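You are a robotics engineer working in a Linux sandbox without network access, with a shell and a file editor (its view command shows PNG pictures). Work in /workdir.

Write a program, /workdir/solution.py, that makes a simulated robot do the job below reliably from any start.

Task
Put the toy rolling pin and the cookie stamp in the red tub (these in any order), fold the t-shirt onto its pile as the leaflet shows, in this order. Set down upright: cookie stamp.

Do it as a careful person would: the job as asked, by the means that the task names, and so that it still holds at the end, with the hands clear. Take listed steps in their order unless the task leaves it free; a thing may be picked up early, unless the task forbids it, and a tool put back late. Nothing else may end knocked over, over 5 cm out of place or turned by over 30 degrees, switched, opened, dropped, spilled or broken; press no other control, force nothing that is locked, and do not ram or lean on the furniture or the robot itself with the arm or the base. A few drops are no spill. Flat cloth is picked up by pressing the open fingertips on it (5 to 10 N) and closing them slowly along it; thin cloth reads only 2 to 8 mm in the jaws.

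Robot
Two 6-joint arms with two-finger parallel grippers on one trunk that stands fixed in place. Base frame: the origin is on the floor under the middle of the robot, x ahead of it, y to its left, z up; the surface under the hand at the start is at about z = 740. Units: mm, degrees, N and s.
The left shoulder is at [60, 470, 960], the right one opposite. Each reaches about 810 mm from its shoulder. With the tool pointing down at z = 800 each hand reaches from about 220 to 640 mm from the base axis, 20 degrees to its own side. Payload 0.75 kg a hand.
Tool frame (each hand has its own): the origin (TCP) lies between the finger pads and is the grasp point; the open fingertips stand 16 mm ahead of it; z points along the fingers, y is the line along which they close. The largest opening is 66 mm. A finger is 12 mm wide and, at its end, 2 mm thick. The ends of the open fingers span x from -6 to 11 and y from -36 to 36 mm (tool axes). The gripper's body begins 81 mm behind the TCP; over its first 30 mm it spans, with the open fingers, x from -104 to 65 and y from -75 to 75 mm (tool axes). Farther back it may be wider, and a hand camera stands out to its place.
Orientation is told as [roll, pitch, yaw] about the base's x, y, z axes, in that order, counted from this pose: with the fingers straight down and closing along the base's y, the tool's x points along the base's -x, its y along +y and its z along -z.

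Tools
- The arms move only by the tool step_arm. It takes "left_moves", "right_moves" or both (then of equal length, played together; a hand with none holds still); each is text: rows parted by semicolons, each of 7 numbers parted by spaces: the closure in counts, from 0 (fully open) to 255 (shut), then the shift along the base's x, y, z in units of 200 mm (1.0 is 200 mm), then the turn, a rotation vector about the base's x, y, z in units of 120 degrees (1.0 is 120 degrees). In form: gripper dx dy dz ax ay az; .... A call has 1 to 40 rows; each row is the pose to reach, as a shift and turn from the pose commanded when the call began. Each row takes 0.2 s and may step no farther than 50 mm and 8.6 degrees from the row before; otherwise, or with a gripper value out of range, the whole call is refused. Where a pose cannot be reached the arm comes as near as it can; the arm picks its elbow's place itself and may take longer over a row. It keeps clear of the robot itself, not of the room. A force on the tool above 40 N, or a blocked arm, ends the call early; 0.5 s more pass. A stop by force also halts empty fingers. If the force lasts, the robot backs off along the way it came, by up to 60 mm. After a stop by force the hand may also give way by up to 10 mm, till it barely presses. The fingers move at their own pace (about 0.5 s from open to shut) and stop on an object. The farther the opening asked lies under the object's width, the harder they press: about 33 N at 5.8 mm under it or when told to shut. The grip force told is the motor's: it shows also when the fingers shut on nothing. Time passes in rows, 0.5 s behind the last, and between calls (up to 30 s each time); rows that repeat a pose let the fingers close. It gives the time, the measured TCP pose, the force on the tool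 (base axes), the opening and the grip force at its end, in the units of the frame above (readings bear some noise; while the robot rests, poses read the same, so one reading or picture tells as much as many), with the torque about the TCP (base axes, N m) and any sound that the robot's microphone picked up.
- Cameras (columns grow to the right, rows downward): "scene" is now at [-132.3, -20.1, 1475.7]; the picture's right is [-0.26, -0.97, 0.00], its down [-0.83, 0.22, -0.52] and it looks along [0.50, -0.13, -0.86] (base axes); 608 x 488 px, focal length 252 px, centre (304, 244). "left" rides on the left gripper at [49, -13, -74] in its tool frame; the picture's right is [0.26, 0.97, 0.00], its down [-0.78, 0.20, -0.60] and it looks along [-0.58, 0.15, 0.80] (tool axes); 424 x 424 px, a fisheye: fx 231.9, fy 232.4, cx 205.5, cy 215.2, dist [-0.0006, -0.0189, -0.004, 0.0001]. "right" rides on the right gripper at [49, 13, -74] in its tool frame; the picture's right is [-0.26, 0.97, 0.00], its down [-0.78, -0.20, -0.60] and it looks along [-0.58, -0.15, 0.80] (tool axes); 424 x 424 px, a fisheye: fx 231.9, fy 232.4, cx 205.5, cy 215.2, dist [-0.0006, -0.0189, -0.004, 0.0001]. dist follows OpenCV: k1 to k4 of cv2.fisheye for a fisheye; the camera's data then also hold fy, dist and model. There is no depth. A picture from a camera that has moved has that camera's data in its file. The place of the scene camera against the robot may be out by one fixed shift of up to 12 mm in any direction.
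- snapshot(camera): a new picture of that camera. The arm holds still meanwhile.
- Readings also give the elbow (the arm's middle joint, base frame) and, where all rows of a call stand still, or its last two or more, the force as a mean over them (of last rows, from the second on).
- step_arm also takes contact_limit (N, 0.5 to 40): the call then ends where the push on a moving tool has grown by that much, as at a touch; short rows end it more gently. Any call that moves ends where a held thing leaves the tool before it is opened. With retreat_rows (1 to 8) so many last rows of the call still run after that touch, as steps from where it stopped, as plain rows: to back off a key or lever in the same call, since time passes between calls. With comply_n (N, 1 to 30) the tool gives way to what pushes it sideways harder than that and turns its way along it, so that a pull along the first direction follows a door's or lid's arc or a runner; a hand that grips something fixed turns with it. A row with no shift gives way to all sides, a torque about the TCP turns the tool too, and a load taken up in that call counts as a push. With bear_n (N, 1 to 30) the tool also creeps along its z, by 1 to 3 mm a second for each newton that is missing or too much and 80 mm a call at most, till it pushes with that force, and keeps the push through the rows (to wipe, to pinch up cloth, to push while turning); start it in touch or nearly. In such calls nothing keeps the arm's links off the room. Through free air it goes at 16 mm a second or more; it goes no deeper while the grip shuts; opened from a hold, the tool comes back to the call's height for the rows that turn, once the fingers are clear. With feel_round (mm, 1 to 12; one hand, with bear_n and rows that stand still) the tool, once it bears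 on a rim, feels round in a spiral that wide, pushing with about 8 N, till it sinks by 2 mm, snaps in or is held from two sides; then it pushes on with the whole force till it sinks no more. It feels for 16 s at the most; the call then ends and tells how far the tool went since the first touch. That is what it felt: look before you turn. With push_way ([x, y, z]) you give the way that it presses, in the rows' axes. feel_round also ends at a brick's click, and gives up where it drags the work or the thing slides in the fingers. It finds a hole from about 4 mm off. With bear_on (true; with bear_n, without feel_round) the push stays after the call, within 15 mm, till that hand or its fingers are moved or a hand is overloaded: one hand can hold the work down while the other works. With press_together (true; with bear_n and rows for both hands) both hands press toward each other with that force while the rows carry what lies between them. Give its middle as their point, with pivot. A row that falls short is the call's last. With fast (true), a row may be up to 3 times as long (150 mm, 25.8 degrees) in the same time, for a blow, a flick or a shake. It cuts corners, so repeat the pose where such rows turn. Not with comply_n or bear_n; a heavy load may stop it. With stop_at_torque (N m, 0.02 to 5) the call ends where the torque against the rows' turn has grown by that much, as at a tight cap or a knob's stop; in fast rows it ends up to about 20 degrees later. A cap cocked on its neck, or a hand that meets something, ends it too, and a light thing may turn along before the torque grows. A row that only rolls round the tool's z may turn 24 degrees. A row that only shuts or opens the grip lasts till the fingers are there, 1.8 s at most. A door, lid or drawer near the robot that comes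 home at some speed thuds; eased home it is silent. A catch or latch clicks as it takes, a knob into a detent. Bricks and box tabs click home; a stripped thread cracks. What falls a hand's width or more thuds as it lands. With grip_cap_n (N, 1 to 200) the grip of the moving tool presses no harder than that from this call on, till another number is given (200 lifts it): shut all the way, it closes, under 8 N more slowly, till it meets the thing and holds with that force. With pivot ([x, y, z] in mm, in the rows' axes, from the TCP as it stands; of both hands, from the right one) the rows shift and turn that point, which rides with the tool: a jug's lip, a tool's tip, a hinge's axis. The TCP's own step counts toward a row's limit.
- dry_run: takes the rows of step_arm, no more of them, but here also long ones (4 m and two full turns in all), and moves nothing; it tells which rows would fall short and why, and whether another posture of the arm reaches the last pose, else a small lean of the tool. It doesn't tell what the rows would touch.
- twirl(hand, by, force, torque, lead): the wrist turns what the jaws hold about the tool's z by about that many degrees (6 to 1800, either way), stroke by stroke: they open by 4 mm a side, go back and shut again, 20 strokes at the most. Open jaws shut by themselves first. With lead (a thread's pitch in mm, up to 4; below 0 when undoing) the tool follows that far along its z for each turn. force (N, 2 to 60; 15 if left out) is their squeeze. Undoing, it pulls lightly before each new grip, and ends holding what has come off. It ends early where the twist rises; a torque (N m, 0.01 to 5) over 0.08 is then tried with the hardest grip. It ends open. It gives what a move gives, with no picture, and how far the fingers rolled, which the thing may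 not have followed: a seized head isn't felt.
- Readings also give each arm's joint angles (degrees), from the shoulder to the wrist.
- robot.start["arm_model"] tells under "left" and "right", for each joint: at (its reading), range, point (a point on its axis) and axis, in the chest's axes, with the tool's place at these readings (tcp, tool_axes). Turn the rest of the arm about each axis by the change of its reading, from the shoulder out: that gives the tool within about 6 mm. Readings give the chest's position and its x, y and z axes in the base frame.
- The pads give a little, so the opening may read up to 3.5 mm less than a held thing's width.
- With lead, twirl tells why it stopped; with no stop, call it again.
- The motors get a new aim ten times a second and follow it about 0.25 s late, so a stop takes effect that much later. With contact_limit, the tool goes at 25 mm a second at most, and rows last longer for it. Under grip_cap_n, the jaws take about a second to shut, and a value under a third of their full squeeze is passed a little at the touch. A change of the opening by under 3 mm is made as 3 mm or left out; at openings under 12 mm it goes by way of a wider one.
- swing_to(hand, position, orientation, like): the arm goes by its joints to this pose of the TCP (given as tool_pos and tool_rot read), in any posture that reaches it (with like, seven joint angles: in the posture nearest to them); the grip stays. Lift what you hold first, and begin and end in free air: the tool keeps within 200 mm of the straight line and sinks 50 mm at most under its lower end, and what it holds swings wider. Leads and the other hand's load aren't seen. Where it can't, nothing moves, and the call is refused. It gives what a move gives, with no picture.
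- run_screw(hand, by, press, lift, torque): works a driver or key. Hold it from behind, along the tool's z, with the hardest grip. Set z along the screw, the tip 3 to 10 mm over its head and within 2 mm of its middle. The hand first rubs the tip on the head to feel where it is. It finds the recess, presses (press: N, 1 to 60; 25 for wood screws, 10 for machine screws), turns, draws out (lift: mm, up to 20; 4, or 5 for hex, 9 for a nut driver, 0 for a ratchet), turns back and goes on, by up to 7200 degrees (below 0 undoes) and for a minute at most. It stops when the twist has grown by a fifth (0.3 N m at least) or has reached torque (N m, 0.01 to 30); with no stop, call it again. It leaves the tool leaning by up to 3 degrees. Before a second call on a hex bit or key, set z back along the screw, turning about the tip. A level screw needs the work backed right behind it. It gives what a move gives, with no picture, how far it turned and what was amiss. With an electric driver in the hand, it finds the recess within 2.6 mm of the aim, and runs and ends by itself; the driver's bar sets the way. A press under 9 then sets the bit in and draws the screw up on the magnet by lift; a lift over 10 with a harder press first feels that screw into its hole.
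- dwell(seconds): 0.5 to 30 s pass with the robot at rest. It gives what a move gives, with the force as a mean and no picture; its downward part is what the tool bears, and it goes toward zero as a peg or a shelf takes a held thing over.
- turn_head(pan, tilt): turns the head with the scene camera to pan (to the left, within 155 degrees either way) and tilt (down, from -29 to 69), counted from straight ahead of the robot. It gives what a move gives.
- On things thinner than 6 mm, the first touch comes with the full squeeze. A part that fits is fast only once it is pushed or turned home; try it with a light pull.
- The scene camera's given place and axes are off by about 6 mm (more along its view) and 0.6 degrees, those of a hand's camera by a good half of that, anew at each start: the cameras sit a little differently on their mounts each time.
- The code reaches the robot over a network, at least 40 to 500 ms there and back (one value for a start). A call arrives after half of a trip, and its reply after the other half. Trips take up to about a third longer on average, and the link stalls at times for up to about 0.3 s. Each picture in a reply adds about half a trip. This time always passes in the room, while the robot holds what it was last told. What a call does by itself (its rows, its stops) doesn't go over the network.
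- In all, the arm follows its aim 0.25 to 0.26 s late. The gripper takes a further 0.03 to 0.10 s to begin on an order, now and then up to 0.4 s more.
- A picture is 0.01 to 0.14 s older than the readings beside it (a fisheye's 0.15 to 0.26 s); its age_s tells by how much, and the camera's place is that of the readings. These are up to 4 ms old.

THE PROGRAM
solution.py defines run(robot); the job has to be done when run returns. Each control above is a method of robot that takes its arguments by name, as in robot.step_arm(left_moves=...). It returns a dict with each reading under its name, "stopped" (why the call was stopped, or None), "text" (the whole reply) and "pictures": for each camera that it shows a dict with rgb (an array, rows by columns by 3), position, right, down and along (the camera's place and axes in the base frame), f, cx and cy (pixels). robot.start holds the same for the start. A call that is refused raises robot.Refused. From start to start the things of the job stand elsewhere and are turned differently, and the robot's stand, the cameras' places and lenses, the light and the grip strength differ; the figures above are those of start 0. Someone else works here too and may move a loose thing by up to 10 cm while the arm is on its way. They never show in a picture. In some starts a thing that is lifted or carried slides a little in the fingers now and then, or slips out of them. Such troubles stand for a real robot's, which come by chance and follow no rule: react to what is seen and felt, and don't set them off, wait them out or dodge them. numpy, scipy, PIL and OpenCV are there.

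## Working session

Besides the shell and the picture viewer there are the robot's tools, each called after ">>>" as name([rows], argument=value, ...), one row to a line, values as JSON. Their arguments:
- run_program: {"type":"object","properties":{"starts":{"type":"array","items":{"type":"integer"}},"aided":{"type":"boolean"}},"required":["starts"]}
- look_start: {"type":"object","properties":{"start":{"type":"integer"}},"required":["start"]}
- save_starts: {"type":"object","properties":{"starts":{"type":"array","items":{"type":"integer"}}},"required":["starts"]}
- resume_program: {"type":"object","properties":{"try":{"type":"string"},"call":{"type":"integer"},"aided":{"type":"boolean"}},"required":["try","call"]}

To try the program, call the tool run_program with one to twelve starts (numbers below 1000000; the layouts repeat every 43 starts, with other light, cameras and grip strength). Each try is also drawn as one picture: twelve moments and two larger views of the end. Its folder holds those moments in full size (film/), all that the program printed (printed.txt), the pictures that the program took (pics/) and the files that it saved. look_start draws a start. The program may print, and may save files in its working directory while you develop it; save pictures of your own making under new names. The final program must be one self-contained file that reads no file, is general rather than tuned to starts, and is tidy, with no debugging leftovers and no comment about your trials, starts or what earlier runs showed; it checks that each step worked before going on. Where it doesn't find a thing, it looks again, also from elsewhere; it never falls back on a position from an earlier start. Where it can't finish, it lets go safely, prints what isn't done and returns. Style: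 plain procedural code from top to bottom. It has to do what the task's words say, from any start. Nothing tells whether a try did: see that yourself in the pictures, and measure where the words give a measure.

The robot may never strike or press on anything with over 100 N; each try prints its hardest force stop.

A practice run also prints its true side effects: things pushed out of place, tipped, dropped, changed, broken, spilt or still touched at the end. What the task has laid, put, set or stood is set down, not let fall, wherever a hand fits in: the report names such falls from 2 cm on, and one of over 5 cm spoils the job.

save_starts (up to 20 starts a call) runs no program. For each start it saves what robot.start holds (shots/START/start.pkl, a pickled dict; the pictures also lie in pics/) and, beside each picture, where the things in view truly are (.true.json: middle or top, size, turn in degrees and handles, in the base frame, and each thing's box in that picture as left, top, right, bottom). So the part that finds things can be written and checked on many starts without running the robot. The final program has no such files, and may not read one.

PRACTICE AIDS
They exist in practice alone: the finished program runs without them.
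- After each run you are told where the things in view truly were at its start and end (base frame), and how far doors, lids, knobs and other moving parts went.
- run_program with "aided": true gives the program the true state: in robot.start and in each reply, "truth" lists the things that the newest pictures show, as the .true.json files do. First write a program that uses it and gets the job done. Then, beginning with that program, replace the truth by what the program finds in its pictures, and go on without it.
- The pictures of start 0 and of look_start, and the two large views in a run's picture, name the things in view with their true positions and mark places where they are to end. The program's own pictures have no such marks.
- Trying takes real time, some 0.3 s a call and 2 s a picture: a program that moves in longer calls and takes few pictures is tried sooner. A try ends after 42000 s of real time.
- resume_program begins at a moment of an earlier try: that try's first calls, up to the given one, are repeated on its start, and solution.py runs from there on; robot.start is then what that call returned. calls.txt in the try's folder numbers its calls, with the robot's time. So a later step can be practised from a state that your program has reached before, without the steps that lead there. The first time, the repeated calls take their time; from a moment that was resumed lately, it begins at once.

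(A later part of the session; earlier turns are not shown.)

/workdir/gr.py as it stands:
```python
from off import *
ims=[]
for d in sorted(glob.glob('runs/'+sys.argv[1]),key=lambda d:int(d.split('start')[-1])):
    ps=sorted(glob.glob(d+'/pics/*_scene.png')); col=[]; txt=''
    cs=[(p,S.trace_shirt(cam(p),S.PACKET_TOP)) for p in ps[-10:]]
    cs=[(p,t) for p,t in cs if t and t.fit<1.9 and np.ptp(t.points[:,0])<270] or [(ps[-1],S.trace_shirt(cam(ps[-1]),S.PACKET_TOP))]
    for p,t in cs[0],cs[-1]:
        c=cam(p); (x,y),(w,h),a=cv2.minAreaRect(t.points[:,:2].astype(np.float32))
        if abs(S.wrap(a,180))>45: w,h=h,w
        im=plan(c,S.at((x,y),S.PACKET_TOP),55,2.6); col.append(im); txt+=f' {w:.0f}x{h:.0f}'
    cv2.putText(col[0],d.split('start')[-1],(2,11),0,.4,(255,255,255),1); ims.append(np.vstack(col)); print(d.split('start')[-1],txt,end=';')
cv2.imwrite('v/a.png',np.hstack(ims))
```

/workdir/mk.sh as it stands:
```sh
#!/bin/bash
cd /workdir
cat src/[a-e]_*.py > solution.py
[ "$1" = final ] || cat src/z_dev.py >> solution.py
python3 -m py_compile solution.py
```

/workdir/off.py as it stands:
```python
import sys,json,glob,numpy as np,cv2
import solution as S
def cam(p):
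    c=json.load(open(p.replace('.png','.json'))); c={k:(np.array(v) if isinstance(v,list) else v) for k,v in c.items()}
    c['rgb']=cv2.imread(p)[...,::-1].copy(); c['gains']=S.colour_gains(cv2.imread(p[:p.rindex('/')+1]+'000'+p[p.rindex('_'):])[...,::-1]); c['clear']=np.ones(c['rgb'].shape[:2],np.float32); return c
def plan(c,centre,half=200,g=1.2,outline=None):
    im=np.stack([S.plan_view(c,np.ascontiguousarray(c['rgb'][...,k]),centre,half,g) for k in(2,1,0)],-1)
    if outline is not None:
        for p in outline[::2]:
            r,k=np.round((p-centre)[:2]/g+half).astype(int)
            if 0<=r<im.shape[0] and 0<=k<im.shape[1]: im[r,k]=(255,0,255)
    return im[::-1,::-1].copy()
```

>>> run_program(starts=[364,365,366,367,368,369,370,371,372,373,374,375])

```text
start 364: the program ran to its end; ended at 355 s after 160 calls; force stops 0; side effects: none; picture: runs/157_start364/film.png
truly, at the start (base frame, mm): toy rolling pin middle [309.0, 81.0, 756.0], turned -86.0 degrees; kid tub top [505.0, 110.0, 744.0], turned -90.0 degrees; cookie stamp middle [452.0, -41.0, 771.0], turned -114.0 degrees; teal t-shirt middle [505.0, -240.0, 742.0], its own corners (two of the hem, then the upper outer ends) [[287.0, -107.0, 742.0], [314.0, -407.0, 743.0], [626.0, -460.0, 743.0], [586.0, -1.0, 743.0]], the middle of its top edge [684.0, -224.0, 742.0], 100% lying open; red tub middle [505.0, 110.0, 762.0], turned -90.0 degrees; folded yellow t-shirt middle [409.0, -568.0, 770.0], turned -75.0 degrees; folded pink t-shirt middle [412.0, -558.0, 750.0], turned -77.0 degrees
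truly, at the end (base frame, mm): toy rolling pin middle [508.0, 96.0, 760.0], turned 4.0 degrees; kid tub top [507.0, 109.0, 744.0], turned -90.0 degrees; cookie stamp middle [433.0, 135.0, 775.0], turned -102.0 degrees; teal t-shirt middle [405.0, -563.0, 793.0], its own corners (two of the hem, then the upper outer ends) [[511.0, -526.0, 785.0], [502.0, -560.0, 790.0], [399.0, -505.0, 795.0], [443.0, -611.0, 797.0]], the middle of its top edge [493.0, -530.0, 798.0], 26% lying open; folded yellow t-shirt middle [410.0, -561.0, 770.0], turned -76.0 degrees; hexagon cake middle [345.0, 510.0, 758.0], turned -90.0 degrees; folded pink t-shirt middle [415.0, -559.0, 750.0], turned -77.0 degrees; hexagon cake middle [345.0, 600.0, 758.0], turned -90.0 degrees; birthday candle middle [474.0, 570.0, 775.0], turned -90.0 degrees; jam tart middle [365.0, -815.0, 750.0], turned -90.0 degrees; birthday candle middle [474.0, 620.0, 775.0], turned -90.0 degrees; low wooden block middle [450.0, 620.0, 753.0], turned -90.0 degrees; chocolate brownie middle [455.0, -815.0, 751.0], turned -95.0 degrees; honey bun middle [365.0, -900.0, 752.0], turned -90.0 degrees; cake square middle [455.0, -900.0, 752.0], turned -86.0 degrees
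truly, parts that move: white pastry box inner wall turns from 90 (shut) to 0 (open) degrees: 0 at the start, 0 to 0 on the way, 0 at the end

start 365: the program ran to its end; ended at 351 s after 167 calls; force stops 0; side effects: none; picture: runs/157_start365/film.png
truly, at the start (base frame, mm): toy rolling pin middle [382.0, 135.0, 756.0], turned -76.0 degrees; kid tub top [555.0, 110.0, 744.0], turned -90.0 degrees; cookie stamp middle [438.0, 4.0, 771.0], turned -82.0 degrees; teal t-shirt middle [555.0, -239.0, 742.0], its own corners (two of the hem, then the upper outer ends) [[337.0, -107.0, 742.0], [364.0, -407.0, 743.0], [676.0, -460.0, 743.0], [636.0, -1.0, 743.0]], the middle of its top edge [734.0, -224.0, 742.0], 100% lying open; red tub middle [555.0, 110.0, 762.0], turned -90.0 degrees
truly, at the end (base frame, mm): toy rolling pin middle [566.0, 95.0, 760.0], turned 4.0 degrees; kid tub top [555.0, 109.0, 744.0], turned -90.0 degrees; cookie stamp middle [489.0, 122.0, 775.0], turned -70.0 degrees; teal t-shirt middle [491.0, -585.0, 793.0], its own corners (two of the hem, then the upper outer ends) [[560.0, -595.0, 783.0], [552.0, -660.0, 786.0], [529.0, -608.0, 790.0], [510.0, -648.0, 795.0]], the middle of its top edge [581.0, -628.0, 782.0], 28% lying open; hexagon cake middle [395.0, 510.0, 758.0], turned -90.0 degrees; folded yellow t-shirt middle [499.0, -591.0, 770.0], turned -110.0 degrees; hexagon cake middle [395.0, 600.0, 758.0], turned -90.0 degrees; folded pink t-shirt middle [500.0, -596.0, 750.0], turned -110.0 degrees; jam tart middle [415.0, -815.0, 750.0], turned -90.0 degrees; low wooden block middle [500.0, 620.0, 753.0], turned -90.0 degrees; chocolate brownie middle [505.0, -815.0, 751.0], turned -95.0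 degrees; honey bun middle [415.0, -900.0, 752.0], turned -90.0 degrees; cake square middle [505.0, -900.0, 752.0], turned -86.0 degrees
truly, parts that move: white pastry box inner wall turns from 90 (shut) to 0 (open) degrees: 0 at the start, 0 to 0 on the way, 0 at the end; white pastry box wall top turns from 90 (shut) to 0 (open) degrees: -0 at the start, -0 to -0 on the way, -0 at the end; white pastry box front wall turns from 90 (shut) to 0 (open) degrees: -0 at the start, -0 to -0 on the way, -0 at the end

start 366: the program ran to its end; ended at 411 s after 218 calls; force stops 0; side effects: none; picture: runs/157_start366/film.png
truly, at the start (base frame, mm): toy rolling pin middle [304.0, 53.0, 756.0], turned -83.0 degrees; kid tub top [505.0, 110.0, 744.0], turned -90.0 degrees; cookie stamp middle [483.0, 0.0, 771.0], turned -78.0 degrees; teal t-shirt middle [505.0, -239.0, 742.0], its own corners (two of the hem, then the upper outer ends) [[287.0, -107.0, 742.0], [314.0, -407.0, 743.0], [626.0, -460.0, 743.0], [586.0, -1.0, 743.0]], the middle of its top edge [684.0, -224.0, 742.0], 100% lying open; red tub middle [505.0, 110.0, 762.0], turned -90.0 degrees
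truly, at the end (base frame, mm): toy rolling pin middle [506.0, 74.0, 760.0], turned 5.0 degrees; kid tub top [507.0, 104.0, 744.0], turned -90.0 degrees; cookie stamp middle [441.0, 120.0, 775.0], turned -67.0 degrees; teal t-shirt middle [396.0, -623.0, 792.0], its own corners (two of the hem, then the upper outer ends) [[489.0, -601.0, 787.0], [474.0, -681.0, 786.0], [440.0, -614.0, 789.0], [442.0, -669.0, 794.0]], the middle of its top edge [494.0, -637.0, 782.0], 29% lying open; folded yellow t-shirt middle [404.0, -622.0, 770.0], turned -101.0 degrees; hexagon cake middle [345.0, 510.0, 758.0], turned -90.0 degrees; folded pink t-shirt middle [406.0, -628.0, 750.0], turned -101.0 degrees; hexagon cake middle [345.0, 600.0, 758.0], turned -90.0 degrees; birthday candle middle [474.0, 570.0, 775.0], turned -90.0 degrees; jam tart middle [365.0, -815.0, 750.0], turned -90.0 degrees; birthday candle middle [474.0, 620.0, 775.0], turned -90.0 degrees; low wooden block middle [450.0, 620.0, 753.0], turned -90.0 degrees; chocolate brownie middle [455.0, -815.0, 751.0], turned -95.0 degrees; honey bun middle [365.0, -900.0, 752.0], turned -90.0 degrees; cake square middle [455.0, -900.0, 752.0], turned -86.0 degrees; t-shirt leaflet middle [681.0, -711.0, 873.0], turned -81.0 degrees
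truly, parts that move: white pastry box inner wall turns from 90 (shut) to 0 (open) degrees: 0 at the start, 0 to 0 on the way, 0 at the end; white pastry box wall top turns from 90 (shut) to 0 (open) degrees: -0 at the start, -0 to -0 on the way, -0 at the end

start 367: the program ran to its end; ended at 278 s after 141 calls; force stops 0; side effects: none; picture: runs/157_start367/film.png
truly, at the start (base frame, mm): toy rolling pin middle [289.0, 184.0, 756.0], turned -86.0 degrees; kid tub top [455.0, 260.0, 744.0], turned -90.0 degrees; cookie stamp middle [397.0, 147.0, 771.0], turned -105.0 degrees; teal t-shirt middle [455.0, -90.0, 742.0], its own corners (two of the hem, then the upper outer ends) [[237.0, 43.0, 742.0], [264.0, -257.0, 743.0], [576.0, -310.0, 743.0], [536.0, 149.0, 743.0]], the middle of its top edge [634.0, -74.0, 742.0], 100% lying open; red tub middle [455.0, 260.0, 762.0], turned -90.0 degrees; folded yellow t-shirt middle [363.0, -485.0, 770.0], turned -83.0 degrees
truly, at the end (base frame, mm): toy rolling pin middle [458.0, 239.0, 760.0], turned 10.0 degrees; kid tub top [456.0, 251.0, 744.0], turned -90.0 degrees; cookie stamp middle [394.0, 264.0, 775.0], turned -92.0 degrees; teal t-shirt middle [354.0, -475.0, 793.0], its own corners (two of the hem, then the upper outer ends) [[440.0, -449.0, 787.0], [441.0, -502.0, 787.0], [403.0, -483.0, 789.0], [403.0, -519.0, 795.0]], the middle of its top edge [449.0, -457.0, 783.0], 28% lying open; jam tart middle [315.0, -665.0, 750.0], turned -90.0 degrees; chocolate brownie middle [405.0, -665.0, 751.0], turned -95.0 degrees; honey bun middle [315.0, -750.0, 752.0], turned -90.0 degrees; folded yellow t-shirt middle [366.0, -479.0, 770.0], turned -85.0 degrees; cake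 square middle [405.0, -750.0, 752.0], turned -86.0 degrees; folded pink t-shirt middle [371.0, -480.0, 750.0], turned -86.0 degrees; hexagon cake middle [295.0, 660.0, 758.0], turned -90.0 degrees; red tub middle [456.0, 251.0, 762.0], turned -90.0 degrees; white pastry box inner wall middle [390.0, -852.0, 741.0], turned to 0.0 degrees (shut 90.0, open 0.0); white pastry box wall top middle [390.0, -879.0, 741.0], turned to -0.0 degrees (shut 90.0, open 0.0); white pastry box right front ear middle [284.0, -906.0, 741.0], turned to -0.0 degrees (shut 90.0, open 0.0); white pastry box front wall middle [390.0, -907.0, 741.0], turned to -0.0 degrees (shut 90.0, open 0.0)
truly, parts that move: white pastry box inner wall turns from 90 (shut) to 0 (open) degrees: 0 at the start, 0 to 0 on the way, 0 at the end; white pastry box wall top turns from 90 (shut) to 0 (open) degrees: -0 at the start, -0 to -0 on the way, -0 at the end; white pastry box right front ear turns from 90 (shut) to 0 (open) degrees: -0 at the start, -0 to -0 on the way, -0 at the end; white pastry box front wall turns from 90 (shut) to 0 (open) degrees: -0 at the start, -0 to -0 on the way, -0 at the end; white pastry box left front ear turns from 90 (shut) to 0 (open) degrees: -0 at the start, -0 to -0 on the way, -0 at the end

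start 368: the program ran to its end; ended at 317 s after 142 calls; force stops 0; side effects: none; picture: runs/157_start368/film.png
truly, at the start (base frame, mm): toy rolling pin middle [324.0, 165.0, 756.0], turned -95.0 degrees; kid tub top [505.0, 160.0, 744.0], turned -90.0 degrees; cookie stamp middle [403.0, 23.0, 771.0], turned -72.0 degrees; teal t-shirt middle [505.0, -189.0, 742.0], its own corners (two of the hem, then the upper outer ends) [[287.0, -57.0, 742.0], [314.0, -357.0, 743.0], [626.0, -410.0, 743.0], [585.0, 49.0, 743.0]], the middle of its top edge [684.0, -174.0, 742.0], 100% lying open; red tub middle [505.0, 160.0, 762.0], turned -90.0 degrees; folded yellow t-shirt middle [398.0, -544.0, 770.0], turned -92.0 degrees; folded pink t-shirt middle [403.0, -539.0, 750.0], turned -95.0 degrees
truly, at the end (base frame, mm): toy rolling pin middle [506.0, 139.0, 760.0], turned 4.0 degrees; kid tub top [505.0, 155.0, 744.0], turned -90.0 degrees; cookie stamp middle [442.0, 169.0, 775.0], turned -57.0 degrees; teal t-shirt middle [390.0, -535.0, 792.0], its own corners (two of the hem, then the upper outer ends) [[483.0, -500.0, 786.0], [450.0, -596.0, 794.0], [431.0, -522.0, 786.0], [430.0, -581.0, 808.0]], the middle of its top edge [485.0, -552.0, 783.0], 28% lying open; folded yellow t-shirt middle [401.0, -533.0, 770.0], turned -94.0 degrees; hexagon cake middle [345.0, 560.0, 758.0], turned -90.0 degrees; folded pink t-shirt middle [406.0, -538.0, 750.0], turned -94.0 degrees; jam tart middle [365.0, -765.0, 750.0], turned -90.0 degrees; chocolate brownie middle [455.0, -765.0, 751.0], turned -95.0 degrees; honey bun middle [365.0, -850.0, 752.0], turned -90.0 degrees; birthday candle middle [474.0, 620.0, 775.0], turned -90.0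 degrees; cake square middle [455.0, -850.0, 752.0], turned -86.0 degrees; low wooden block middle [450.0, 670.0, 753.0], turned -90.0 degrees; t-shirt leaflet middle [677.0, -688.0, 873.0], turned -92.0 degrees; red tub middle [505.0, 155.0, 762.0], turned -90.0 degrees; white pastry box inner wall middle [440.0, -951.0, 741.0], turned to 0.0 degrees (shut 90.0, open 0.0)
truly, parts that move: white pastry box inner wall turns from 90 (shut) to 0 (open) degrees: 0 at the start, 0 to 0 on the way, 0 at the end; white pastry box wall top turns from 90 (shut) to 0 (open) degrees: -0 at the start, -0 to -0 on the way, -0 at the end; white pastry box right front ear turns from 90 (shut) to 0 (open) degrees: -0 at the start, -0 to -0 on the way, -0 at the end

start 369: the program ran to its end; ended at 344 s after 158 calls; force stops 0; side effects: none; picture: runs/157_start369/film.png
truly, at the start (base frame, mm): toy rolling pin middle [356.0, 86.0, 756.0], turned -78.0 degrees; kid tub top [555.0, 160.0, 744.0], turned -90.0 degrees; cookie stamp middle [444.0, 9.0, 771.0], turned -102.0 degrees; teal t-shirt middle [555.0, -190.0, 742.0], its own corners (two of the hem, then the upper outer ends) [[337.0, -57.0, 742.0], [364.0, -357.0, 743.0], [676.0, -410.0, 743.0], [636.0, 49.0, 743.0]], the middle of its top edge [734.0, -174.0, 742.0], 100% lying open; red tub middle [555.0, 160.0, 762.0], turned -90.0 degrees
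truly, at the end (base frame, mm): toy rolling pin middle [561.0, 141.0, 760.0], turned 5.0 degrees; kid tub top [556.0, 153.0, 744.0], turned -89.0 degrees; cookie stamp middle [493.0, 169.0, 775.0], turned -86.0 degrees; teal t-shirt middle [491.0, -553.0, 793.0], its own corners (two of the hem, then the upper outer ends) [[559.0, -550.0, 782.0], [556.0, -615.0, 787.0], [540.0, -561.0, 789.0], [527.0, -603.0, 795.0]], the middle of its top edge [586.0, -574.0, 782.0], 29% lying open; hexagon cake middle [395.0, 560.0, 758.0], turned -90.0 degrees; jam tart middle [415.0, -765.0, 750.0], turned -90.0 degrees; folded yellow t-shirt middle [499.0, -553.0, 770.0], turned -107.0 degrees; folded pink t-shirt middle [502.0, -559.0, 750.0], turned -106.0 degrees; hexagon cake middle [395.0, 650.0, 758.0], turned -90.0 degrees; chocolate brownie middle [505.0, -765.0, 751.0], turned -95.0 degrees; honey bun middle [415.0, -850.0, 752.0], turned -90.0 degrees; low wooden block middle [500.0, 670.0, 753.0], turned -90.0 degrees; cake square middle [505.0, -850.0, 752.0], turned -86.0 degrees
truly, parts that move: white pastry box inner wall turns from 90 (shut) to 0 (open) degrees: 0 at the start, 0 to 0 on the way, 0 at the end; white pastry box front wall turns from 90 (shut) to 0 (open) degrees: -0 at the start, -0 to -0 on the way, -0 at the end; white pastry box right front ear turns from 90 (shut) to 0 (open) degrees: -0 at the start, -0 to -0 on the way, -0 at the end

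start 370: the program ran to its end; ended at 318 s after 150 calls; force stops 0; side effects: none; picture: runs/157_start370/film.png
truly, at the start (base frame, mm): toy rolling pin middle [313.0, 90.0, 756.0], turned -92.0 degrees; kid tub top [505.0, 210.0, 744.0], turned -90.0 degrees; cookie stamp middle [445.0, 102.0, 771.0], turned -78.0 degrees; teal t-shirt middle [505.0, -140.0, 742.0], its own corners (two of the hem, then the upper outer ends) [[287.0, -7.0, 742.0], [314.0, -307.0, 743.0], [626.0, -360.0, 743.0], [586.0, 99.0, 743.0]], the middle of its top edge [684.0, -124.0, 742.0], 100% lying open; red tub middle [505.0, 210.0, 762.0], turned -90.0 degrees
truly, at the end (base frame, mm): toy rolling pin middle [512.0, 197.0, 760.0], turned 4.0 degrees; kid tub top [506.0, 209.0, 744.0], turned -90.0 degrees; cookie stamp middle [437.0, 230.0, 775.0], turned -66.0 degrees; teal t-shirt middle [399.0, -450.0, 792.0], its own corners (two of the hem, then the upper outer ends) [[487.0, -460.0, 784.0], [470.0, -543.0, 795.0], [421.0, -398.0, 796.0], [439.0, -504.0, 802.0]], the middle of its top edge [498.0, -460.0, 784.0], 28% lying open; jam tart middle [365.0, -715.0, 750.0], turned -90.0 degrees; hexagon cake middle [345.0, 610.0, 758.0], turned -90.0 degrees; folded yellow t-shirt middle [402.0, -447.0, 770.0], turned -99.0 degrees; chocolate brownie middle [455.0, -715.0, 751.0], turned -95.0 degrees; honey bun middle [365.0, -800.0, 752.0], turned -90.0 degrees; folded pink t-shirt middle [408.0, -452.0, 750.0], turned -99.0 degrees; cake square middle [455.0, -800.0, 752.0], turned -86.0 degrees; hexagon cake middle [345.0, 700.0, 758.0], turned -90.0 degrees; t-shirt leaflet middle [648.0, -613.0, 873.0], turned -91.0 degrees; red tub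 middle [506.0, 209.0, 762.0], turned -90.0 degrees; low wooden block middle [450.0, 720.0, 753.0], turned -90.0 degrees; white pastry box inner wall middle [440.0, -902.0, 741.0], turned to 0.0 degrees (shut 90.0, open 0.0)
truly, parts that move: white pastry box inner wall turns from 90 (shut) to 0 (open) degrees: 0 at the start, 0 to 0 on the way, 0 at the end; white pastry box right front ear turns from 90 (shut) to 0 (open) degrees: -0 at the start, -0 to -0 on the way, -0 at the end; white pastry box wall top turns from 90 (shut) to 0 (open) degrees: -0 at the start, -0 to -0 on the way, -0 at the end; white pastry box front wall turns from 90 (shut) to 0 (open) degrees: -0 at the start, -0 to -0 on the way, -0 at the end

start 371: the program ran to its end; ended at 370 s after 173 calls; force stops 0; side effects: none; picture: runs/157_start371/film.png
truly, at the start (base frame, mm): toy rolling pin middle [357.0, 127.0, 756.0], turned -95.0 degrees; kid tub top [555.0, 160.0, 744.0], turned -90.0 degrees; cookie stamp middle [508.0, 2.0, 771.0], turned -89.0 degrees; teal t-shirt middle [555.0, -190.0, 742.0], its own corners (two of the hem, then the upper outer ends) [[337.0, -57.0, 742.0], [364.0, -357.0, 743.0], [676.0, -410.0, 743.0], [636.0, 49.0, 743.0]], the middle of its top edge [734.0, -174.0, 742.0], 100% lying open; red tub middle [555.0, 160.0, 762.0], turned -90.0 degrees
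truly, at the end (base frame, mm): toy rolling pin middle [554.0, 146.0, 760.0], turned 4.0 degrees; kid tub top [555.0, 158.0, 744.0], turned -90.0 degrees; cookie stamp middle [488.0, 176.0, 775.0], turned -77.0 degrees; teal t-shirt middle [518.0, -569.0, 793.0], its own corners (two of the hem, then the upper outer ends) [[581.0, -508.0, 783.0], [635.0, -584.0, 786.0], [522.0, -517.0, 796.0], [575.0, -566.0, 797.0]], the middle of its top edge [605.0, -543.0, 792.0], 26% lying open; hexagon cake middle [395.0, 560.0, 758.0], turned -90.0 degrees; jam tart middle [415.0, -765.0, 750.0], turned -90.0 degrees; folded yellow t-shirt middle [524.0, -565.0, 770.0], turned -59.0 degrees; folded pink t-shirt middle [529.0, -568.0, 750.0], turned -59.0 degrees; hexagon cake middle [395.0, 650.0, 758.0], turned -90.0 degrees; chocolate brownie middle [505.0, -765.0, 751.0], turned -95.0 degrees; honey bun middle [415.0, -850.0, 752.0], turned -90.0 degrees; cake square middle [505.0, -850.0, 752.0], turned -86.0 degrees; low wooden block middle [500.0, 670.0, 753.0], turned -90.0 degrees
truly, parts that move: white pastry box inner wall turns from 90 (shut) to 0 (open) degrees: 0 at the start, 0 to 0 on the way, 0 at the end; white pastry box front wall turns from 90 (shut) to 0 (open) degrees: -0 at the start, -0 to -0 on the way, -0 at the end

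start 372: the program ran to its end; ended at 370 s after 184 calls; force stops 0; side effects: none; picture: runs/157_start372/film.png
truly, at the start (base frame, mm): toy rolling pin middle [324.0, 104.0, 756.0], turned -85.0 degrees; kid tub top [505.0, 110.0, 744.0], turned -90.0 degrees; cookie stamp middle [457.0, -39.0, 771.0], turned -72.0 degrees; teal t-shirt middle [505.0, -240.0, 742.0], its own corners (two of the hem, then the upper outer ends) [[287.0, -107.0, 742.0], [314.0, -407.0, 743.0], [626.0, -460.0, 743.0], [586.0, -1.0, 743.0]], the middle of its top edge [684.0, -224.0, 742.0], 100% lying open; red tub middle [505.0, 110.0, 762.0], turned -90.0 degrees
truly, at the end (base frame, mm): toy rolling pin middle [511.0, 94.0, 760.0], turned 7.0 degrees; kid tub top [509.0, 104.0, 744.0], turned -91.0 degrees; cookie stamp middle [442.0, 120.0, 775.0], turned -57.0 degrees; teal t-shirt middle [433.0, -571.0, 793.0], its own corners (two of the hem, then the upper outer ends) [[513.0, -563.0, 783.0], [521.0, -623.0, 786.0], [464.0, -601.0, 789.0], [453.0, -631.0, 800.0]], the middle of its top edge [524.0, -594.0, 785.0], 27% lying open; hexagon cake middle [345.0, 510.0, 758.0], turned -90.0 degrees; folded yellow t-shirt middle [435.0, -578.0, 770.0], turned -101.0 degrees; folded pink t-shirt middle [438.0, -581.0, 750.0], turned -101.0 degrees; hexagon cake middle [345.0, 600.0, 758.0], turned -90.0 degrees; jam tart middle [365.0, -815.0, 750.0], turned -90.0 degrees; low wooden block middle [450.0, 620.0, 753.0], turned -90.0 degrees; chocolate brownie middle [455.0, -815.0, 751.0], turned -95.0 degrees; honey bun middle [365.0, -900.0, 752.0], turned -90.0 degrees; cake square middle [455.0, -900.0, 752.0], turned -86.0 degrees
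truly, parts that move: white pastry box inner wall turns from 90 (shut) to 0 (open) degrees: 0 at the start, 0 to 0 on the way, 0 at the end; white pastry box wall top turns from 90 (shut) to 0 (open) degrees: -0 at the start, -0 to -0 on the way, -0 at the end

start 373: the program ran to its end; ended at 445 s after 181 calls; force stops 0; side effects: none; picture: runs/157_start373/film.png
truly, at the start (base frame, mm): toy rolling pin middle [347.0, 122.0, 756.0], turned -91.0 degrees; kid tub top [555.0, 160.0, 744.0], turned -90.0 degrees; cookie stamp middle [417.0, -14.0, 771.0], turned -85.0 degrees; teal t-shirt middle [555.0, -190.0, 742.0], its own corners (two of the hem, then the upper outer ends) [[337.0, -57.0, 742.0], [364.0, -357.0, 743.0], [676.0, -410.0, 743.0], [636.0, 49.0, 743.0]], the middle of its top edge [734.0, -174.0, 742.0], 100% lying open; red tub middle [555.0, 160.0, 762.0], turned -90.0 degrees
truly, at the end (base frame, mm): toy rolling pin middle [558.0, 147.0, 760.0], turned 3.0 degrees; kid tub top [555.0, 160.0, 744.0], turned -90.0 degrees; cookie stamp middle [490.0, 177.0, 775.0], turned -66.0 degrees; teal t-shirt middle [499.0, -571.0, 793.0], its own corners (two of the hem, then the upper outer ends) [[583.0, -559.0, 787.0], [570.0, -622.0, 790.0], [540.0, -573.0, 785.0], [527.0, -637.0, 797.0]], the middle of its top edge [598.0, -599.0, 782.0], 28% lying open; hexagon cake middle [395.0, 560.0, 758.0], turned -90.0 degrees; jam tart middle [415.0, -765.0, 750.0], turned -90.0 degrees; folded yellow t-shirt middle [507.0, -567.0, 770.0], turned -101.0 degrees; folded pink t-shirt middle [511.0, -573.0, 750.0], turned -101.0 degrees; hexagon cake middle [395.0, 650.0, 758.0], turned -90.0 degrees; chocolate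 brownie middle [505.0, -765.0, 751.0], turned -95.0 degrees; honey bun middle [415.0, -850.0, 752.0], turned -90.0 degrees; low wooden block middle [500.0, 670.0, 753.0], turned -90.0 degrees; cake square middle [505.0, -850.0, 752.0], turned -86.0 degrees
truly, parts that move: white pastry box inner wall turns from 90 (shut) to 0 (open) degrees: 0 at the start, 0 to 0 on the way, 0 at the end; white pastry box front wall turns from 90 (shut) to 0 (open) degrees: -0 at the start, -0 to -0 on the way, -0 at the end; white pastry box right front ear turns from 90 (shut) to 0 (open) degrees: -0 at the start, -0 to -0 on the way, -0 at the end

start 374: the program ran to its end; ended at 359 s after 164 calls; force stops 0; side effects: none; picture: runs/157_start374/film.png
truly, at the start (base frame, mm): toy rolling pin middle [324.0, 22.0, 756.0], turned -90.0 degrees; kid tub top [505.0, 110.0, 744.0], turned -90.0 degrees; cookie stamp middle [452.0, -21.0, 771.0], turned -122.0 degrees; teal t-shirt middle [505.0, -239.0, 742.0], its own corners (two of the hem, then the upper outer ends) [[287.0, -107.0, 742.0], [314.0, -407.0, 743.0], [626.0, -460.0, 743.0], [586.0, -1.0, 743.0]], the middle of its top edge [684.0, -224.0, 742.0], 100% lying open; red tub middle [505.0, 110.0, 762.0], turned -90.0 degrees
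truly, at the end (base frame, mm): toy rolling pin middle [506.0, 96.0, 760.0], turned 5.0 degrees; kid tub top [505.0, 109.0, 744.0], turned -90.0 degrees; cookie stamp middle [440.0, 129.0, 775.0], turned -112.0 degrees; teal t-shirt middle [423.0, -645.0, 793.0], its own corners (two of the hem, then the upper outer ends) [[499.0, -610.0, 791.0], [500.0, -642.0, 787.0], [468.0, -654.0, 794.0], [483.0, -672.0, 803.0]], the middle of its top edge [518.0, -608.0, 781.0], 28% lying open; hexagon cake middle [345.0, 510.0, 758.0], turned -90.0 degrees; folded yellow t-shirt middle [427.0, -643.0, 770.0], turned -73.0 degrees; folded pink t-shirt middle [431.0, -642.0, 750.0], turned -73.0 degrees; hexagon cake middle [345.0, 600.0, 758.0], turned -90.0 degrees; birthday candle middle [474.0, 570.0, 775.0], turned -90.0 degrees; jam tart middle [365.0, -815.0, 750.0], turned -90.0 degrees; birthday candle middle [474.0, 620.0, 775.0], turned -90.0 degrees; low wooden block middle [450.0, 620.0, 753.0], turned -90.0 degrees; chocolate brownie middle [455.0, -815.0, 751.0], turned -95.0 degrees; honey bun middle [365.0, -900.0, 752.0], turned -90.0 degrees; cake square middle [455.0, -900.0, 752.0], turned -86.0 degrees; t-shirt leaflet middle [681.0, -720.0, 873.0], turned -89.0 degrees
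truly, parts that move: white pastry box inner wall turns from 90 (shut) to 0 (open) degrees: 0 at the start, 0 to 0 on the way, 0 at the end; white pastry box wall top turns from 90 (shut) to 0 (open) degrees: -0 at the start, -0 to -0 on the way, -0 at the end; white pastry box front wall turns from 90 (shut) to 0 (open) degrees: -0 at the start, -0 to -0 on the way, -0 at the end

start 375: the program ran to its end; ended at 350 s after 164 calls; force stops 0; side effects: none; picture: runs/157_start375/film.png
truly, at the start (base frame, mm): toy rolling pin middle [381.0, 190.0, 756.0], turned 69.0 degrees; kid tub top [555.0, 160.0, 744.0], turned -90.0 degrees; cookie stamp middle [380.0, 34.0, 771.0], turned -104.0 degrees; teal t-shirt middle [555.0, -189.0, 742.0], its own corners (two of the hem, then the upper outer ends) [[337.0, -57.0, 742.0], [364.0, -357.0, 743.0], [676.0, -410.0, 743.0], [635.0, 49.0, 743.0]], the middle of its top edge [734.0, -174.0, 742.0], 100% lying open; red tub middle [555.0, 160.0, 762.0], turned -90.0 degrees
truly, at the end (base frame, mm): toy rolling pin middle [556.0, 138.0, 760.0], turned 14.0 degrees; kid tub top [555.0, 149.0, 744.0], turned -89.0 degrees; cookie stamp middle [492.0, 160.0, 775.0], turned -82.0 degrees; teal t-shirt middle [459.0, -557.0, 792.0], its own corners (two of the hem, then the upper outer ends) [[534.0, -556.0, 784.0], [521.0, -643.0, 792.0], [500.0, -574.0, 790.0], [510.0, -610.0, 792.0]], the middle of its top edge [565.0, -576.0, 782.0], 29% lying open; folded yellow t-shirt middle [469.0, -560.0, 770.0], turned -102.0 degrees; hexagon cake middle [395.0, 560.0, 758.0], turned -90.0 degrees; folded pink t-shirt middle [472.0, -565.0, 750.0], turned -102.0 degrees; jam tart middle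 [415.0, -765.0, 750.0], turned -90.0 degrees; hexagon cake middle [395.0, 650.0, 758.0], turned -90.0 degrees; chocolate brownie middle [505.0, -765.0, 751.0], turned -95.0 degrees; honey bun middle [415.0, -850.0, 752.0], turned -90.0 degrees; cake square middle [505.0, -850.0, 752.0], turned -86.0 degrees; low wooden block middle [500.0, 670.0, 753.0], turned -90.0 degrees
truly, parts that move: white pastry box inner wall turns from 90 (shut) to 0 (open) degrees: 0 at the start, 0 to 0 on the way, 0 at the end; white pastry box front wall turns from 90 (shut) to 0 (open) degrees: -0 at the start, -0 to -0 on the way, -0 at the end
```

```bash
cd /workdir && md5sum solution.py && python3 gr.py '157_*'; echo; for d in runs/157_*; do echo $d $(cat $d/printed.txt); done; for s in 366 372 373; do grep -n "" runs/157_start$s/calls.txt | awk '{print $2, $4}' | awk 'NR>1{printf "%d:%.1f%s ", NR, $1-p, substr($2,2,1)} {p=$1}'; echo; echo; done; for d in runs/157_*; do echo ${d#*start} $(ls $d/pics/*_left.png | wc -l) $(ls $d/pics/*_right.png | wc -l); done
```

```text
bb6eae4ad3433460d783a315a43b02c2  solution.py
364  197x163 202x173;365  190x176 206x169;366  190x197 197x196;367  190x175 198x178;368  215x197 202x198;369  192x200 201x197;370  200x182 210x182;371  192x175 197x181;372  191x171 203x170;373  187x173 197x173;374  192x180 204x191;375  195x182 203x185;
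runs/157_start364
runs/157_start365
runs/157_start366
runs/157_start367
runs/157_start368
runs/157_start369
runs/157_start370
runs/157_start371
runs/157_start372
runs/157_start373
runs/157_start374
runs/157_start375
2:0.1n 3:3.6t 4:0.0n 5:3.5t 6:0.0n 7:3.7t 8:2.7t 9:0.1n 10:3.6t 11:0.1n 12:3.4t 13:1.6t 14:0.1n 15:3.3t 16:0.1n 17:3.0t 18:0.1n 19:3.5t 20:0.1n 21:1.4t 22:1.4t 23:1.5t 24:1.6t 25:0.1n 26:1.5t 27:1.2t 28:2.6t 29:2.4t 30:0.1n 31:3.2t 32:0.1n 33:3.0t 34:0.1n 35:3.5t 36:0.0n 37:1.5t 38:1.6t 39:2.9t 40:0.1n 41:2.1t 42:0.1n 43:0.2n 44:1.3t 45:5.2t 46:1.2t 47:2.4t 48:3.0t 49:0.1n 50:3.3t 51:0.0n 52:2.4t 53:0.1n 54:1.5t 55:1.6t 56:1.4t 57:1.2t 58:0.0n 59:1.6t 60:1.1t 61:1.8t 62:2.4t 63:0.0n 64:3.3t 65:0.1n 66:2.9t 67:0.1n 68:3.5t 69:0.1n 70:1.5t 71:1.5t 72:3.0t 73:0.1n 74:2.1t 75:0.1n 76:1.3t 77:5.2t 78:1.1t 79:3.1t 80:3.0t 81:0.0n 82:3.3t 83:0.1n 84:3.0t 85:0.1n 86:3.5t 87:0.0n 88:1.5t 89:1.6t 90:3.0t 91:0.1n 92:2.1t 93:0.1n 94:0.2n 95:1.9t 96:1.2t 97:2.8t 98:2.6t 99:0.1n 100:3.3t 101:0.0n 102:3.0t 103:0.1n 104:3.7t 105:0.0n 106:1.9t 107:2.6t 108:3.4t 109:0.1n 110:3.6t 111:0.0n 112:1.5t 113:2.2t 114:1.4t 115:0.0n 116:3.8t 117:0.1n 118:2.1t 119:2.1t 120:4.7t 121:5.2t 122:0.1n 123:5.6t 124:5.2t 125:0.1n 126:2.5t 127:3.8t 128:0.0n 129:0.2n 130:3.1t 131:1.4t 132:0.8t 133:0.7t 134:0.8t 135:4.4t 136:3.0t 137:0.1n 138:3.5t 139:1.4t 140:0.7t 141:0.8t 142:0.8t 143:4.8t 144:3.4t 145:0.0n 146:3.8t 147:1.3t 148:0.8t 149:0.8t 150:4.8t 151:3.4t 152:0.0n 153:4.2t 154:1.3t 155:0.8t 156:0.8t 157:4.0t 158:3.6t 159:0.1n 160:4.1t 161:1.4t 162:0.7t 163:0.8t 164:4.0t 165:3.6t 166:0.1n 167:0.1n 168:3.5t 169:0.1n 170:0.1n 171:2.0t 172:2.2t 173:3.8t 174:2.4t 175:2.6t 176:3.6t 177:0.1n 178:8.7t 179:8.6t 180:1.5t 181:2.6t 182:0.1n 183:3.3t 184:1.4t 185:0.7t 186:0.8t 187:0.8t 188:5.2t 189:3.0t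 190:0.0n 191:3.5t 192:1.4t 193:0.8t 194:0.8t 195:5.2t 196:3.1t 197:0.1n 198:3.7t 199:1.4t 200:0.8t 201:0.8t 202:5.2t 203:3.3t 204:0.1n 205:3.8t 206:1.4t 207:0.8t 208:0.7t 209:4.6t 210:3.3t 211:0.1n 212:3.5t 213:1.4t 214:0.8t 215:0.7t 216:4.4t 217:3.4t 218:0.1n 

2:0.1n 3:3.5t 4:0.1n 5:3.4t 6:0.1n 7:3.4t 8:2.8t 9:0.1n 10:3.6t 11:0.1n 12:3.5t 13:1.7t 14:0.1n 15:3.3t 16:0.0n 17:3.2t 18:0.1n 19:3.7t 20:0.1n 21:1.5t 22:1.8t 23:1.4t 24:1.8t 25:0.0n 26:1.6t 27:1.2t 28:1.8t 29:2.3t 30:0.1n 31:3.4t 32:0.1n 33:3.0t 34:0.0n 35:3.5t 36:0.1n 37:1.3t 38:1.9t 39:2.9t 40:0.1n 41:2.1t 42:0.1n 43:0.2n 44:1.3t 45:5.0t 46:1.2t 47:2.0t 48:2.9t 49:0.1n 50:3.3t 51:0.0n 52:2.4t 53:0.1n 54:1.4t 55:1.4t 56:1.4t 57:1.0t 58:0.0n 59:1.6t 60:1.1t 61:1.8t 62:2.6t 63:0.1n 64:3.2t 65:0.1n 66:3.0t 67:0.0n 68:3.6t 69:0.0n 70:1.3t 71:1.4t 72:3.0t 73:0.0n 74:2.2t 75:0.0n 76:0.2n 77:2.0t 78:1.1t 79:2.3t 80:2.8t 81:0.3n 82:3.3t 83:0.0n 84:3.0t 85:0.1n 86:3.7t 87:0.1n 88:2.4t 89:3.3t 90:3.6t 91:0.0n 92:3.6t 93:0.1n 94:1.9t 95:2.2t 96:1.4t 97:0.1n 98:3.7t 99:0.0n 100:2.1t 101:2.2t 102:4.6t 103:5.2t 104:0.1n 105:5.5t 106:5.4t 107:0.1n 108:2.5t 109:3.8t 110:0.0n 111:0.2n 112:3.4t 113:1.4t 114:0.7t 115:0.8t 116:4.4t 117:3.2t 118:0.1n 119:3.7t 120:1.4t 121:0.8t 122:4.7t 123:3.4t 124:0.1n 125:3.9t 126:1.4t 127:0.8t 128:4.8t 129:3.6t 130:0.1n 131:4.1t 132:1.6t 133:0.8t 134:4.0t 135:3.6t 136:0.0n 137:0.2n 138:4.0t 139:0.1n 140:0.2n 141:2.5t 142:2.2t 143:4.3t 144:2.4t 145:2.7t 146:3.5t 147:0.1n 148:9.0t 149:8.5t 150:1.4t 151:2.6t 152:0.0n 153:3.3t 154:1.4t 155:5.2t 156:3.0t 157:0.0n 158:3.5t 159:1.4t 160:0.8t 161:5.2t 162:3.2t 163:0.0n 164:3.5t 165:1.5t 166:5.2t 167:3.3t 168:0.1n 169:3.5t 170:1.4t 171:0.8t 172:4.4t 173:3.3t 174:0.1n 175:3.7t 176:1.4t 177:4.4t 178:3.4t 179:0.0n 180:3.8t 181:1.4t 182:4.3t 183:3.4t 184:0.1n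 

2:0.5n 3:4.1t 4:0.6n 5:3.7t 6:0.4n 7:4.0t 8:3.7t 9:0.4n 10:4.5t 11:0.4n 12:3.9t 13:2.1t 14:0.5n 15:3.6t 16:0.5n 17:3.6t 18:0.5n 19:4.0t 20:0.5n 21:2.0t 22:2.1t 23:2.0t 24:2.4t 25:0.4n 26:2.1t 27:1.7t 28:3.0t 29:2.8t 30:0.6n 31:3.7t 32:0.6n 33:3.3t 34:0.4n 35:4.3t 36:0.5n 37:2.1t 38:2.5t 39:3.4t 40:0.4n 41:2.8t 42:0.5n 43:0.8n 44:2.4t 45:1.6t 46:3.4t 47:3.1t 48:0.4n 49:3.6t 50:0.4n 51:3.3t 52:0.5n 53:4.2t 54:0.5n 55:2.2t 56:2.4t 57:4.0t 58:0.5n 59:4.1t 60:0.5n 61:2.3t 62:2.6t 63:1.9t 64:0.5n 65:4.5t 66:0.4n 67:2.6t 68:2.7t 69:5.7t 70:6.0t 71:0.5n 72:6.3t 73:5.9t 74:0.5n 75:6.1t 76:5.6t 77:0.5n 78:3.1t 79:4.2t 80:0.5n 81:0.6n 82:3.9t 83:1.9t 84:1.1t 85:1.2t 86:1.2t 87:5.3t 88:4.0t 89:0.4n 90:4.3t 91:1.8t 92:1.3t 93:1.2t 94:1.3t 95:5.2t 96:4.4t 97:0.5n 98:4.7t 99:1.7t 100:1.3t 101:1.2t 102:1.1t 103:5.4t 104:4.2t 105:0.4n 106:4.9t 107:1.9t 108:1.3t 109:1.2t 110:1.2t 111:4.3t 112:4.1t 113:0.5n 114:4.9t 115:1.7t 116:1.2t 117:1.2t 118:4.4t 119:4.0t 120:0.5n 121:4.6t 122:1.8t 123:1.2t 124:1.2t 125:1.2t 126:4.5t 127:3.9t 128:0.6n 129:0.8n 130:4.2t 131:0.5n 132:0.8n 133:2.5t 134:2.7t 135:4.4t 136:2.8t 137:2.8t 138:4.1t 139:0.5n 140:9.5t 141:8.9t 142:2.4t 143:3.1t 144:0.6n 145:3.8t 146:1.8t 147:1.2t 148:1.1t 149:5.6t 150:3.1t 151:0.5n 152:3.7t 153:1.7t 154:1.2t 155:1.2t 156:5.6t 157:3.2t 158:0.5n 159:3.7t 160:1.8t 161:1.3t 162:1.1t 163:5.8t 164:3.4t 165:0.5n 166:4.0t 167:1.8t 168:1.1t 169:1.3t 170:1.2t 171:4.9t 172:3.6t 173:0.5n 174:4.1t 175:1.8t 176:1.2t 177:1.3t 178:1.3t 179:4.8t 180:3.8t 181:0.4n 

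364 13 5
365 13 5
366 23 5
367 12 5
368 13 5
369 13 5
370 13 5
371 13 5
372 19 5
373 13 5
374 13 5
375 13 5
```

View /workdir/v/a.png

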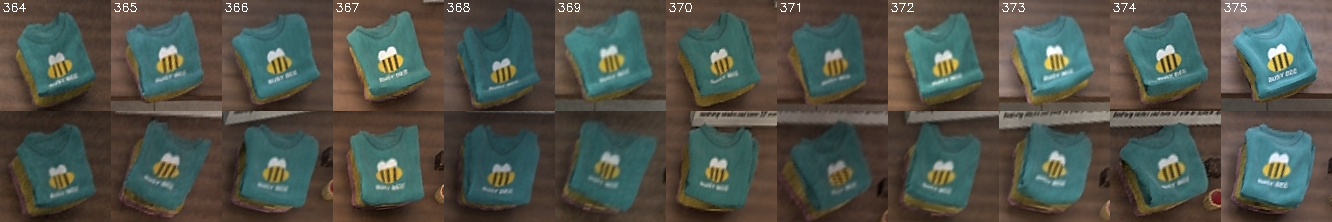

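```bash
cd /workdir && ./mk.sh && for i in 1 2 3 4 5 6; do echo "wake(); size('4'); view('4',795); profile(PL())" > q/j$i; done; ls q
```

```text
j1
j2
j3
j4
j5
j6
```

>>> resume_program(try="157_start368", call=142, aided=true)

```text
start 368: the program ran to its end; ended at 339 s after 17 calls; force stops 0; side effects: none; picture: runs/158_start368/film.png
truly, at the start (base frame, mm): toy rolling pin middle [324.0, 165.0, 756.0], turned -95.0 degrees; kid tub top [505.0, 160.0, 744.0], turned -90.0 degrees; cookie stamp middle [403.0, 23.0, 771.0], turned -72.0 degrees; teal t-shirt middle [505.0, -189.0, 742.0], its own corners (two of the hem, then the upper outer ends) [[287.0, -57.0, 742.0], [314.0, -357.0, 743.0], [626.0, -410.0, 743.0], [585.0, 49.0, 743.0]], the middle of its top edge [684.0, -174.0, 742.0], 100% lying open; red tub middle [505.0, 160.0, 762.0], turned -90.0 degrees; folded yellow t-shirt middle [398.0, -544.0, 770.0], turned -92.0 degrees; folded pink t-shirt middle [403.0, -539.0, 750.0], turned -95.0 degrees
truly, at the end (base frame, mm): toy rolling pin middle [506.0, 139.0, 760.0], turned 4.0 degrees; kid tub top [505.0, 155.0, 744.0], turned -90.0 degrees; cookie stamp middle [442.0, 169.0, 775.0], turned -57.0 degrees; teal t-shirt middle [390.0, -535.0, 792.0], its own corners (two of the hem, then the upper outer ends) [[483.0, -500.0, 786.0], [450.0, -596.0, 794.0], [431.0, -522.0, 786.0], [430.0, -581.0, 808.0]], the middle of its top edge [485.0, -552.0, 783.0], 28% lying open; folded yellow t-shirt middle [401.0, -533.0, 770.0], turned -94.0 degrees; hexagon cake middle [345.0, 560.0, 758.0], turned -90.0 degrees; folded pink t-shirt middle [406.0, -538.0, 750.0], turned -94.0 degrees; jam tart middle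 [365.0, -765.0, 750.0], turned -90.0 degrees; hexagon cake middle [345.0, 650.0, 758.0], turned -90.0 degrees; chocolate brownie middle [455.0, -765.0, 751.0], turned -95.0 degrees; honey bun middle [365.0, -850.0, 752.0], turned -90.0 degrees; low wooden block middle [450.0, 670.0, 753.0], turned -90.0 degrees; cake square middle [455.0, -850.0, 752.0], turned -86.0 degrees; t-shirt leaflet middle [677.0, -688.0, 873.0], turned -92.0 degrees; red tub middle [505.0, 155.0, 762.0], turned -90.0 degrees; white pastry box inner wall middle [440.0, -951.0, 741.0], turned to 0.0 degrees (shut 90.0, open 0.0)
truly, parts that move: white pastry box inner wall turns from 90 (shut) to 0 (open) degrees: 0 at the start, 0 to 0 on the way, 0 at the end; white pastry box wall top turns from 90 (shut) to 0 (open) degrees: -0 at the start, -0 to -0 on the way, -0 at the end; white pastry box front wall turns from 90 (shut) to 0 (open) degrees: -0 at the start, -0 to -0 on the way, -0 at the end
```

>>> resume_program(try="157_start370", call=150, aided=true)

```text
start 370: the program ran to its end; ended at 339 s after 17 calls; force stops 0; side effects: none; picture: runs/159_start370/film.png
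truly, at the start (base frame, mm): toy rolling pin middle [313.0, 90.0, 756.0], turned -92.0 degrees; kid tub top [505.0, 210.0, 744.0], turned -90.0 degrees; cookie stamp middle [445.0, 102.0, 771.0], turned -78.0 degrees; teal t-shirt middle [505.0, -140.0, 742.0], its own corners (two of the hem, then the upper outer ends) [[287.0, -7.0, 742.0], [314.0, -307.0, 743.0], [626.0, -360.0, 743.0], [586.0, 99.0, 743.0]], the middle of its top edge [684.0, -124.0, 742.0], 100% lying open; red tub middle [505.0, 210.0, 762.0], turned -90.0 degrees
truly, at the end (base frame, mm): toy rolling pin middle [512.0, 197.0, 760.0], turned 4.0 degrees; kid tub top [506.0, 209.0, 744.0], turned -90.0 degrees; cookie stamp middle [437.0, 230.0, 775.0], turned -66.0 degrees; teal t-shirt middle [399.0, -450.0, 792.0], its own corners (two of the hem, then the upper outer ends) [[487.0, -460.0, 784.0], [470.0, -543.0, 795.0], [421.0, -398.0, 796.0], [439.0, -504.0, 802.0]], the middle of its top edge [498.0, -460.0, 784.0], 28% lying open; jam tart middle [365.0, -715.0, 750.0], turned -90.0 degrees; hexagon cake middle [345.0, 610.0, 758.0], turned -90.0 degrees; chocolate brownie middle [455.0, -715.0, 751.0], turned -95.0 degrees; folded yellow t-shirt middle [402.0, -447.0, 770.0], turned -99.0 degrees; honey bun middle [365.0, -800.0, 752.0], turned -90.0 degrees; folded pink t-shirt middle [408.0, -452.0, 750.0], turned -99.0 degrees; cake square middle [455.0, -800.0, 752.0], turned -86.0 degrees; hexagon cake middle [345.0, 700.0, 758.0], turned -90.0 degrees; t-shirt leaflet middle [648.0, -613.0, 873.0], turned -91.0 degrees; red tub middle [506.0, 209.0, 762.0], turned -90.0 degrees; low wooden block middle [450.0, 720.0, 753.0], turned -90.0 degrees; white pastry box inner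 wall middle [440.0, -902.0, 741.0], turned to 0.0 degrees (shut 90.0, open 0.0)
truly, parts that move: white pastry box inner wall turns from 90 (shut) to 0 (open) degrees: 0 at the start, 0 to 0 on the way, 0 at the end; white pastry box right front ear turns from 90 (shut) to 0 (open) degrees: -0 at the start, -0 to -0 on the way, -0 at the end; white pastry box wall top turns from 90 (shut) to 0 (open) degrees: -0 at the start, -0 to -0 on the way, -0 at the end; white pastry box front wall turns from 90 (shut) to 0 (open) degrees: -0 at the start, -0 to -0 on the way, -0 at the end
```

>>> resume_program(try="157_start371", call=173, aided=true)

```text
start 371: the program ran to its end; ended at 393 s after 17 calls; force stops 0; side effects: none; picture: runs/160_start371/film.png
truly, at the start (base frame, mm): toy rolling pin middle [357.0, 127.0, 756.0], turned -95.0 degrees; kid tub top [555.0, 160.0, 744.0], turned -90.0 degrees; cookie stamp middle [508.0, 2.0, 771.0], turned -89.0 degrees; teal t-shirt middle [555.0, -190.0, 742.0], its own corners (two of the hem, then the upper outer ends) [[337.0, -57.0, 742.0], [364.0, -357.0, 743.0], [676.0, -410.0, 743.0], [636.0, 49.0, 743.0]], the middle of its top edge [734.0, -174.0, 742.0], 100% lying open; red tub middle [555.0, 160.0, 762.0], turned -90.0 degrees
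truly, at the end (base frame, mm): toy rolling pin middle [554.0, 146.0, 760.0], turned 4.0 degrees; kid tub top [555.0, 158.0, 744.0], turned -90.0 degrees; cookie stamp middle [488.0, 176.0, 775.0], turned -77.0 degrees; teal t-shirt middle [518.0, -569.0, 793.0], its own corners (two of the hem, then the upper outer ends) [[581.0, -508.0, 783.0], [635.0, -584.0, 786.0], [522.0, -517.0, 796.0], [575.0, -566.0, 797.0]], the middle of its top edge [605.0, -543.0, 792.0], 26% lying open; hexagon cake middle [395.0, 560.0, 758.0], turned -90.0 degrees; jam tart middle [415.0, -765.0, 750.0], turned -90.0 degrees; folded yellow t-shirt middle [524.0, -565.0, 770.0], turned -59.0 degrees; hexagon cake middle [395.0, 650.0, 758.0], turned -90.0 degrees; folded pink t-shirt middle [529.0, -568.0, 750.0], turned -59.0 degrees; chocolate brownie middle [505.0, -765.0, 751.0], turned -95.0 degrees; honey bun middle [415.0, -850.0, 752.0], turned -90.0 degrees; cake square middle [505.0, -850.0, 752.0], turned -86.0 degrees; low wooden block middle [500.0, 670.0, 753.0], turned -90.0 degrees
truly, parts that move: white pastry box inner wall turns from 90 (shut) to 0 (open) degrees: 0 at the start, 0 to 0 on the way, 0 at the end; white pastry box wall top turns from 90 (shut) to 0 (open) degrees: -0 at the start, -0 to -0 on the way, -0 at the end; white pastry box front wall turns from 90 (shut) to 0 (open) degrees: -0 at the start, -0 to -0 on the way, -0 at the end; white pastry box left front ear turns from 90 (shut) to 0 (open) degrees: -0 at the start, -0 to -0 on the way, -0 at the end; white pastry box right front ear turns from 90 (shut) to 0 (open) degrees: -0 at the start, -0 to -0 on the way, -0 at the end
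```

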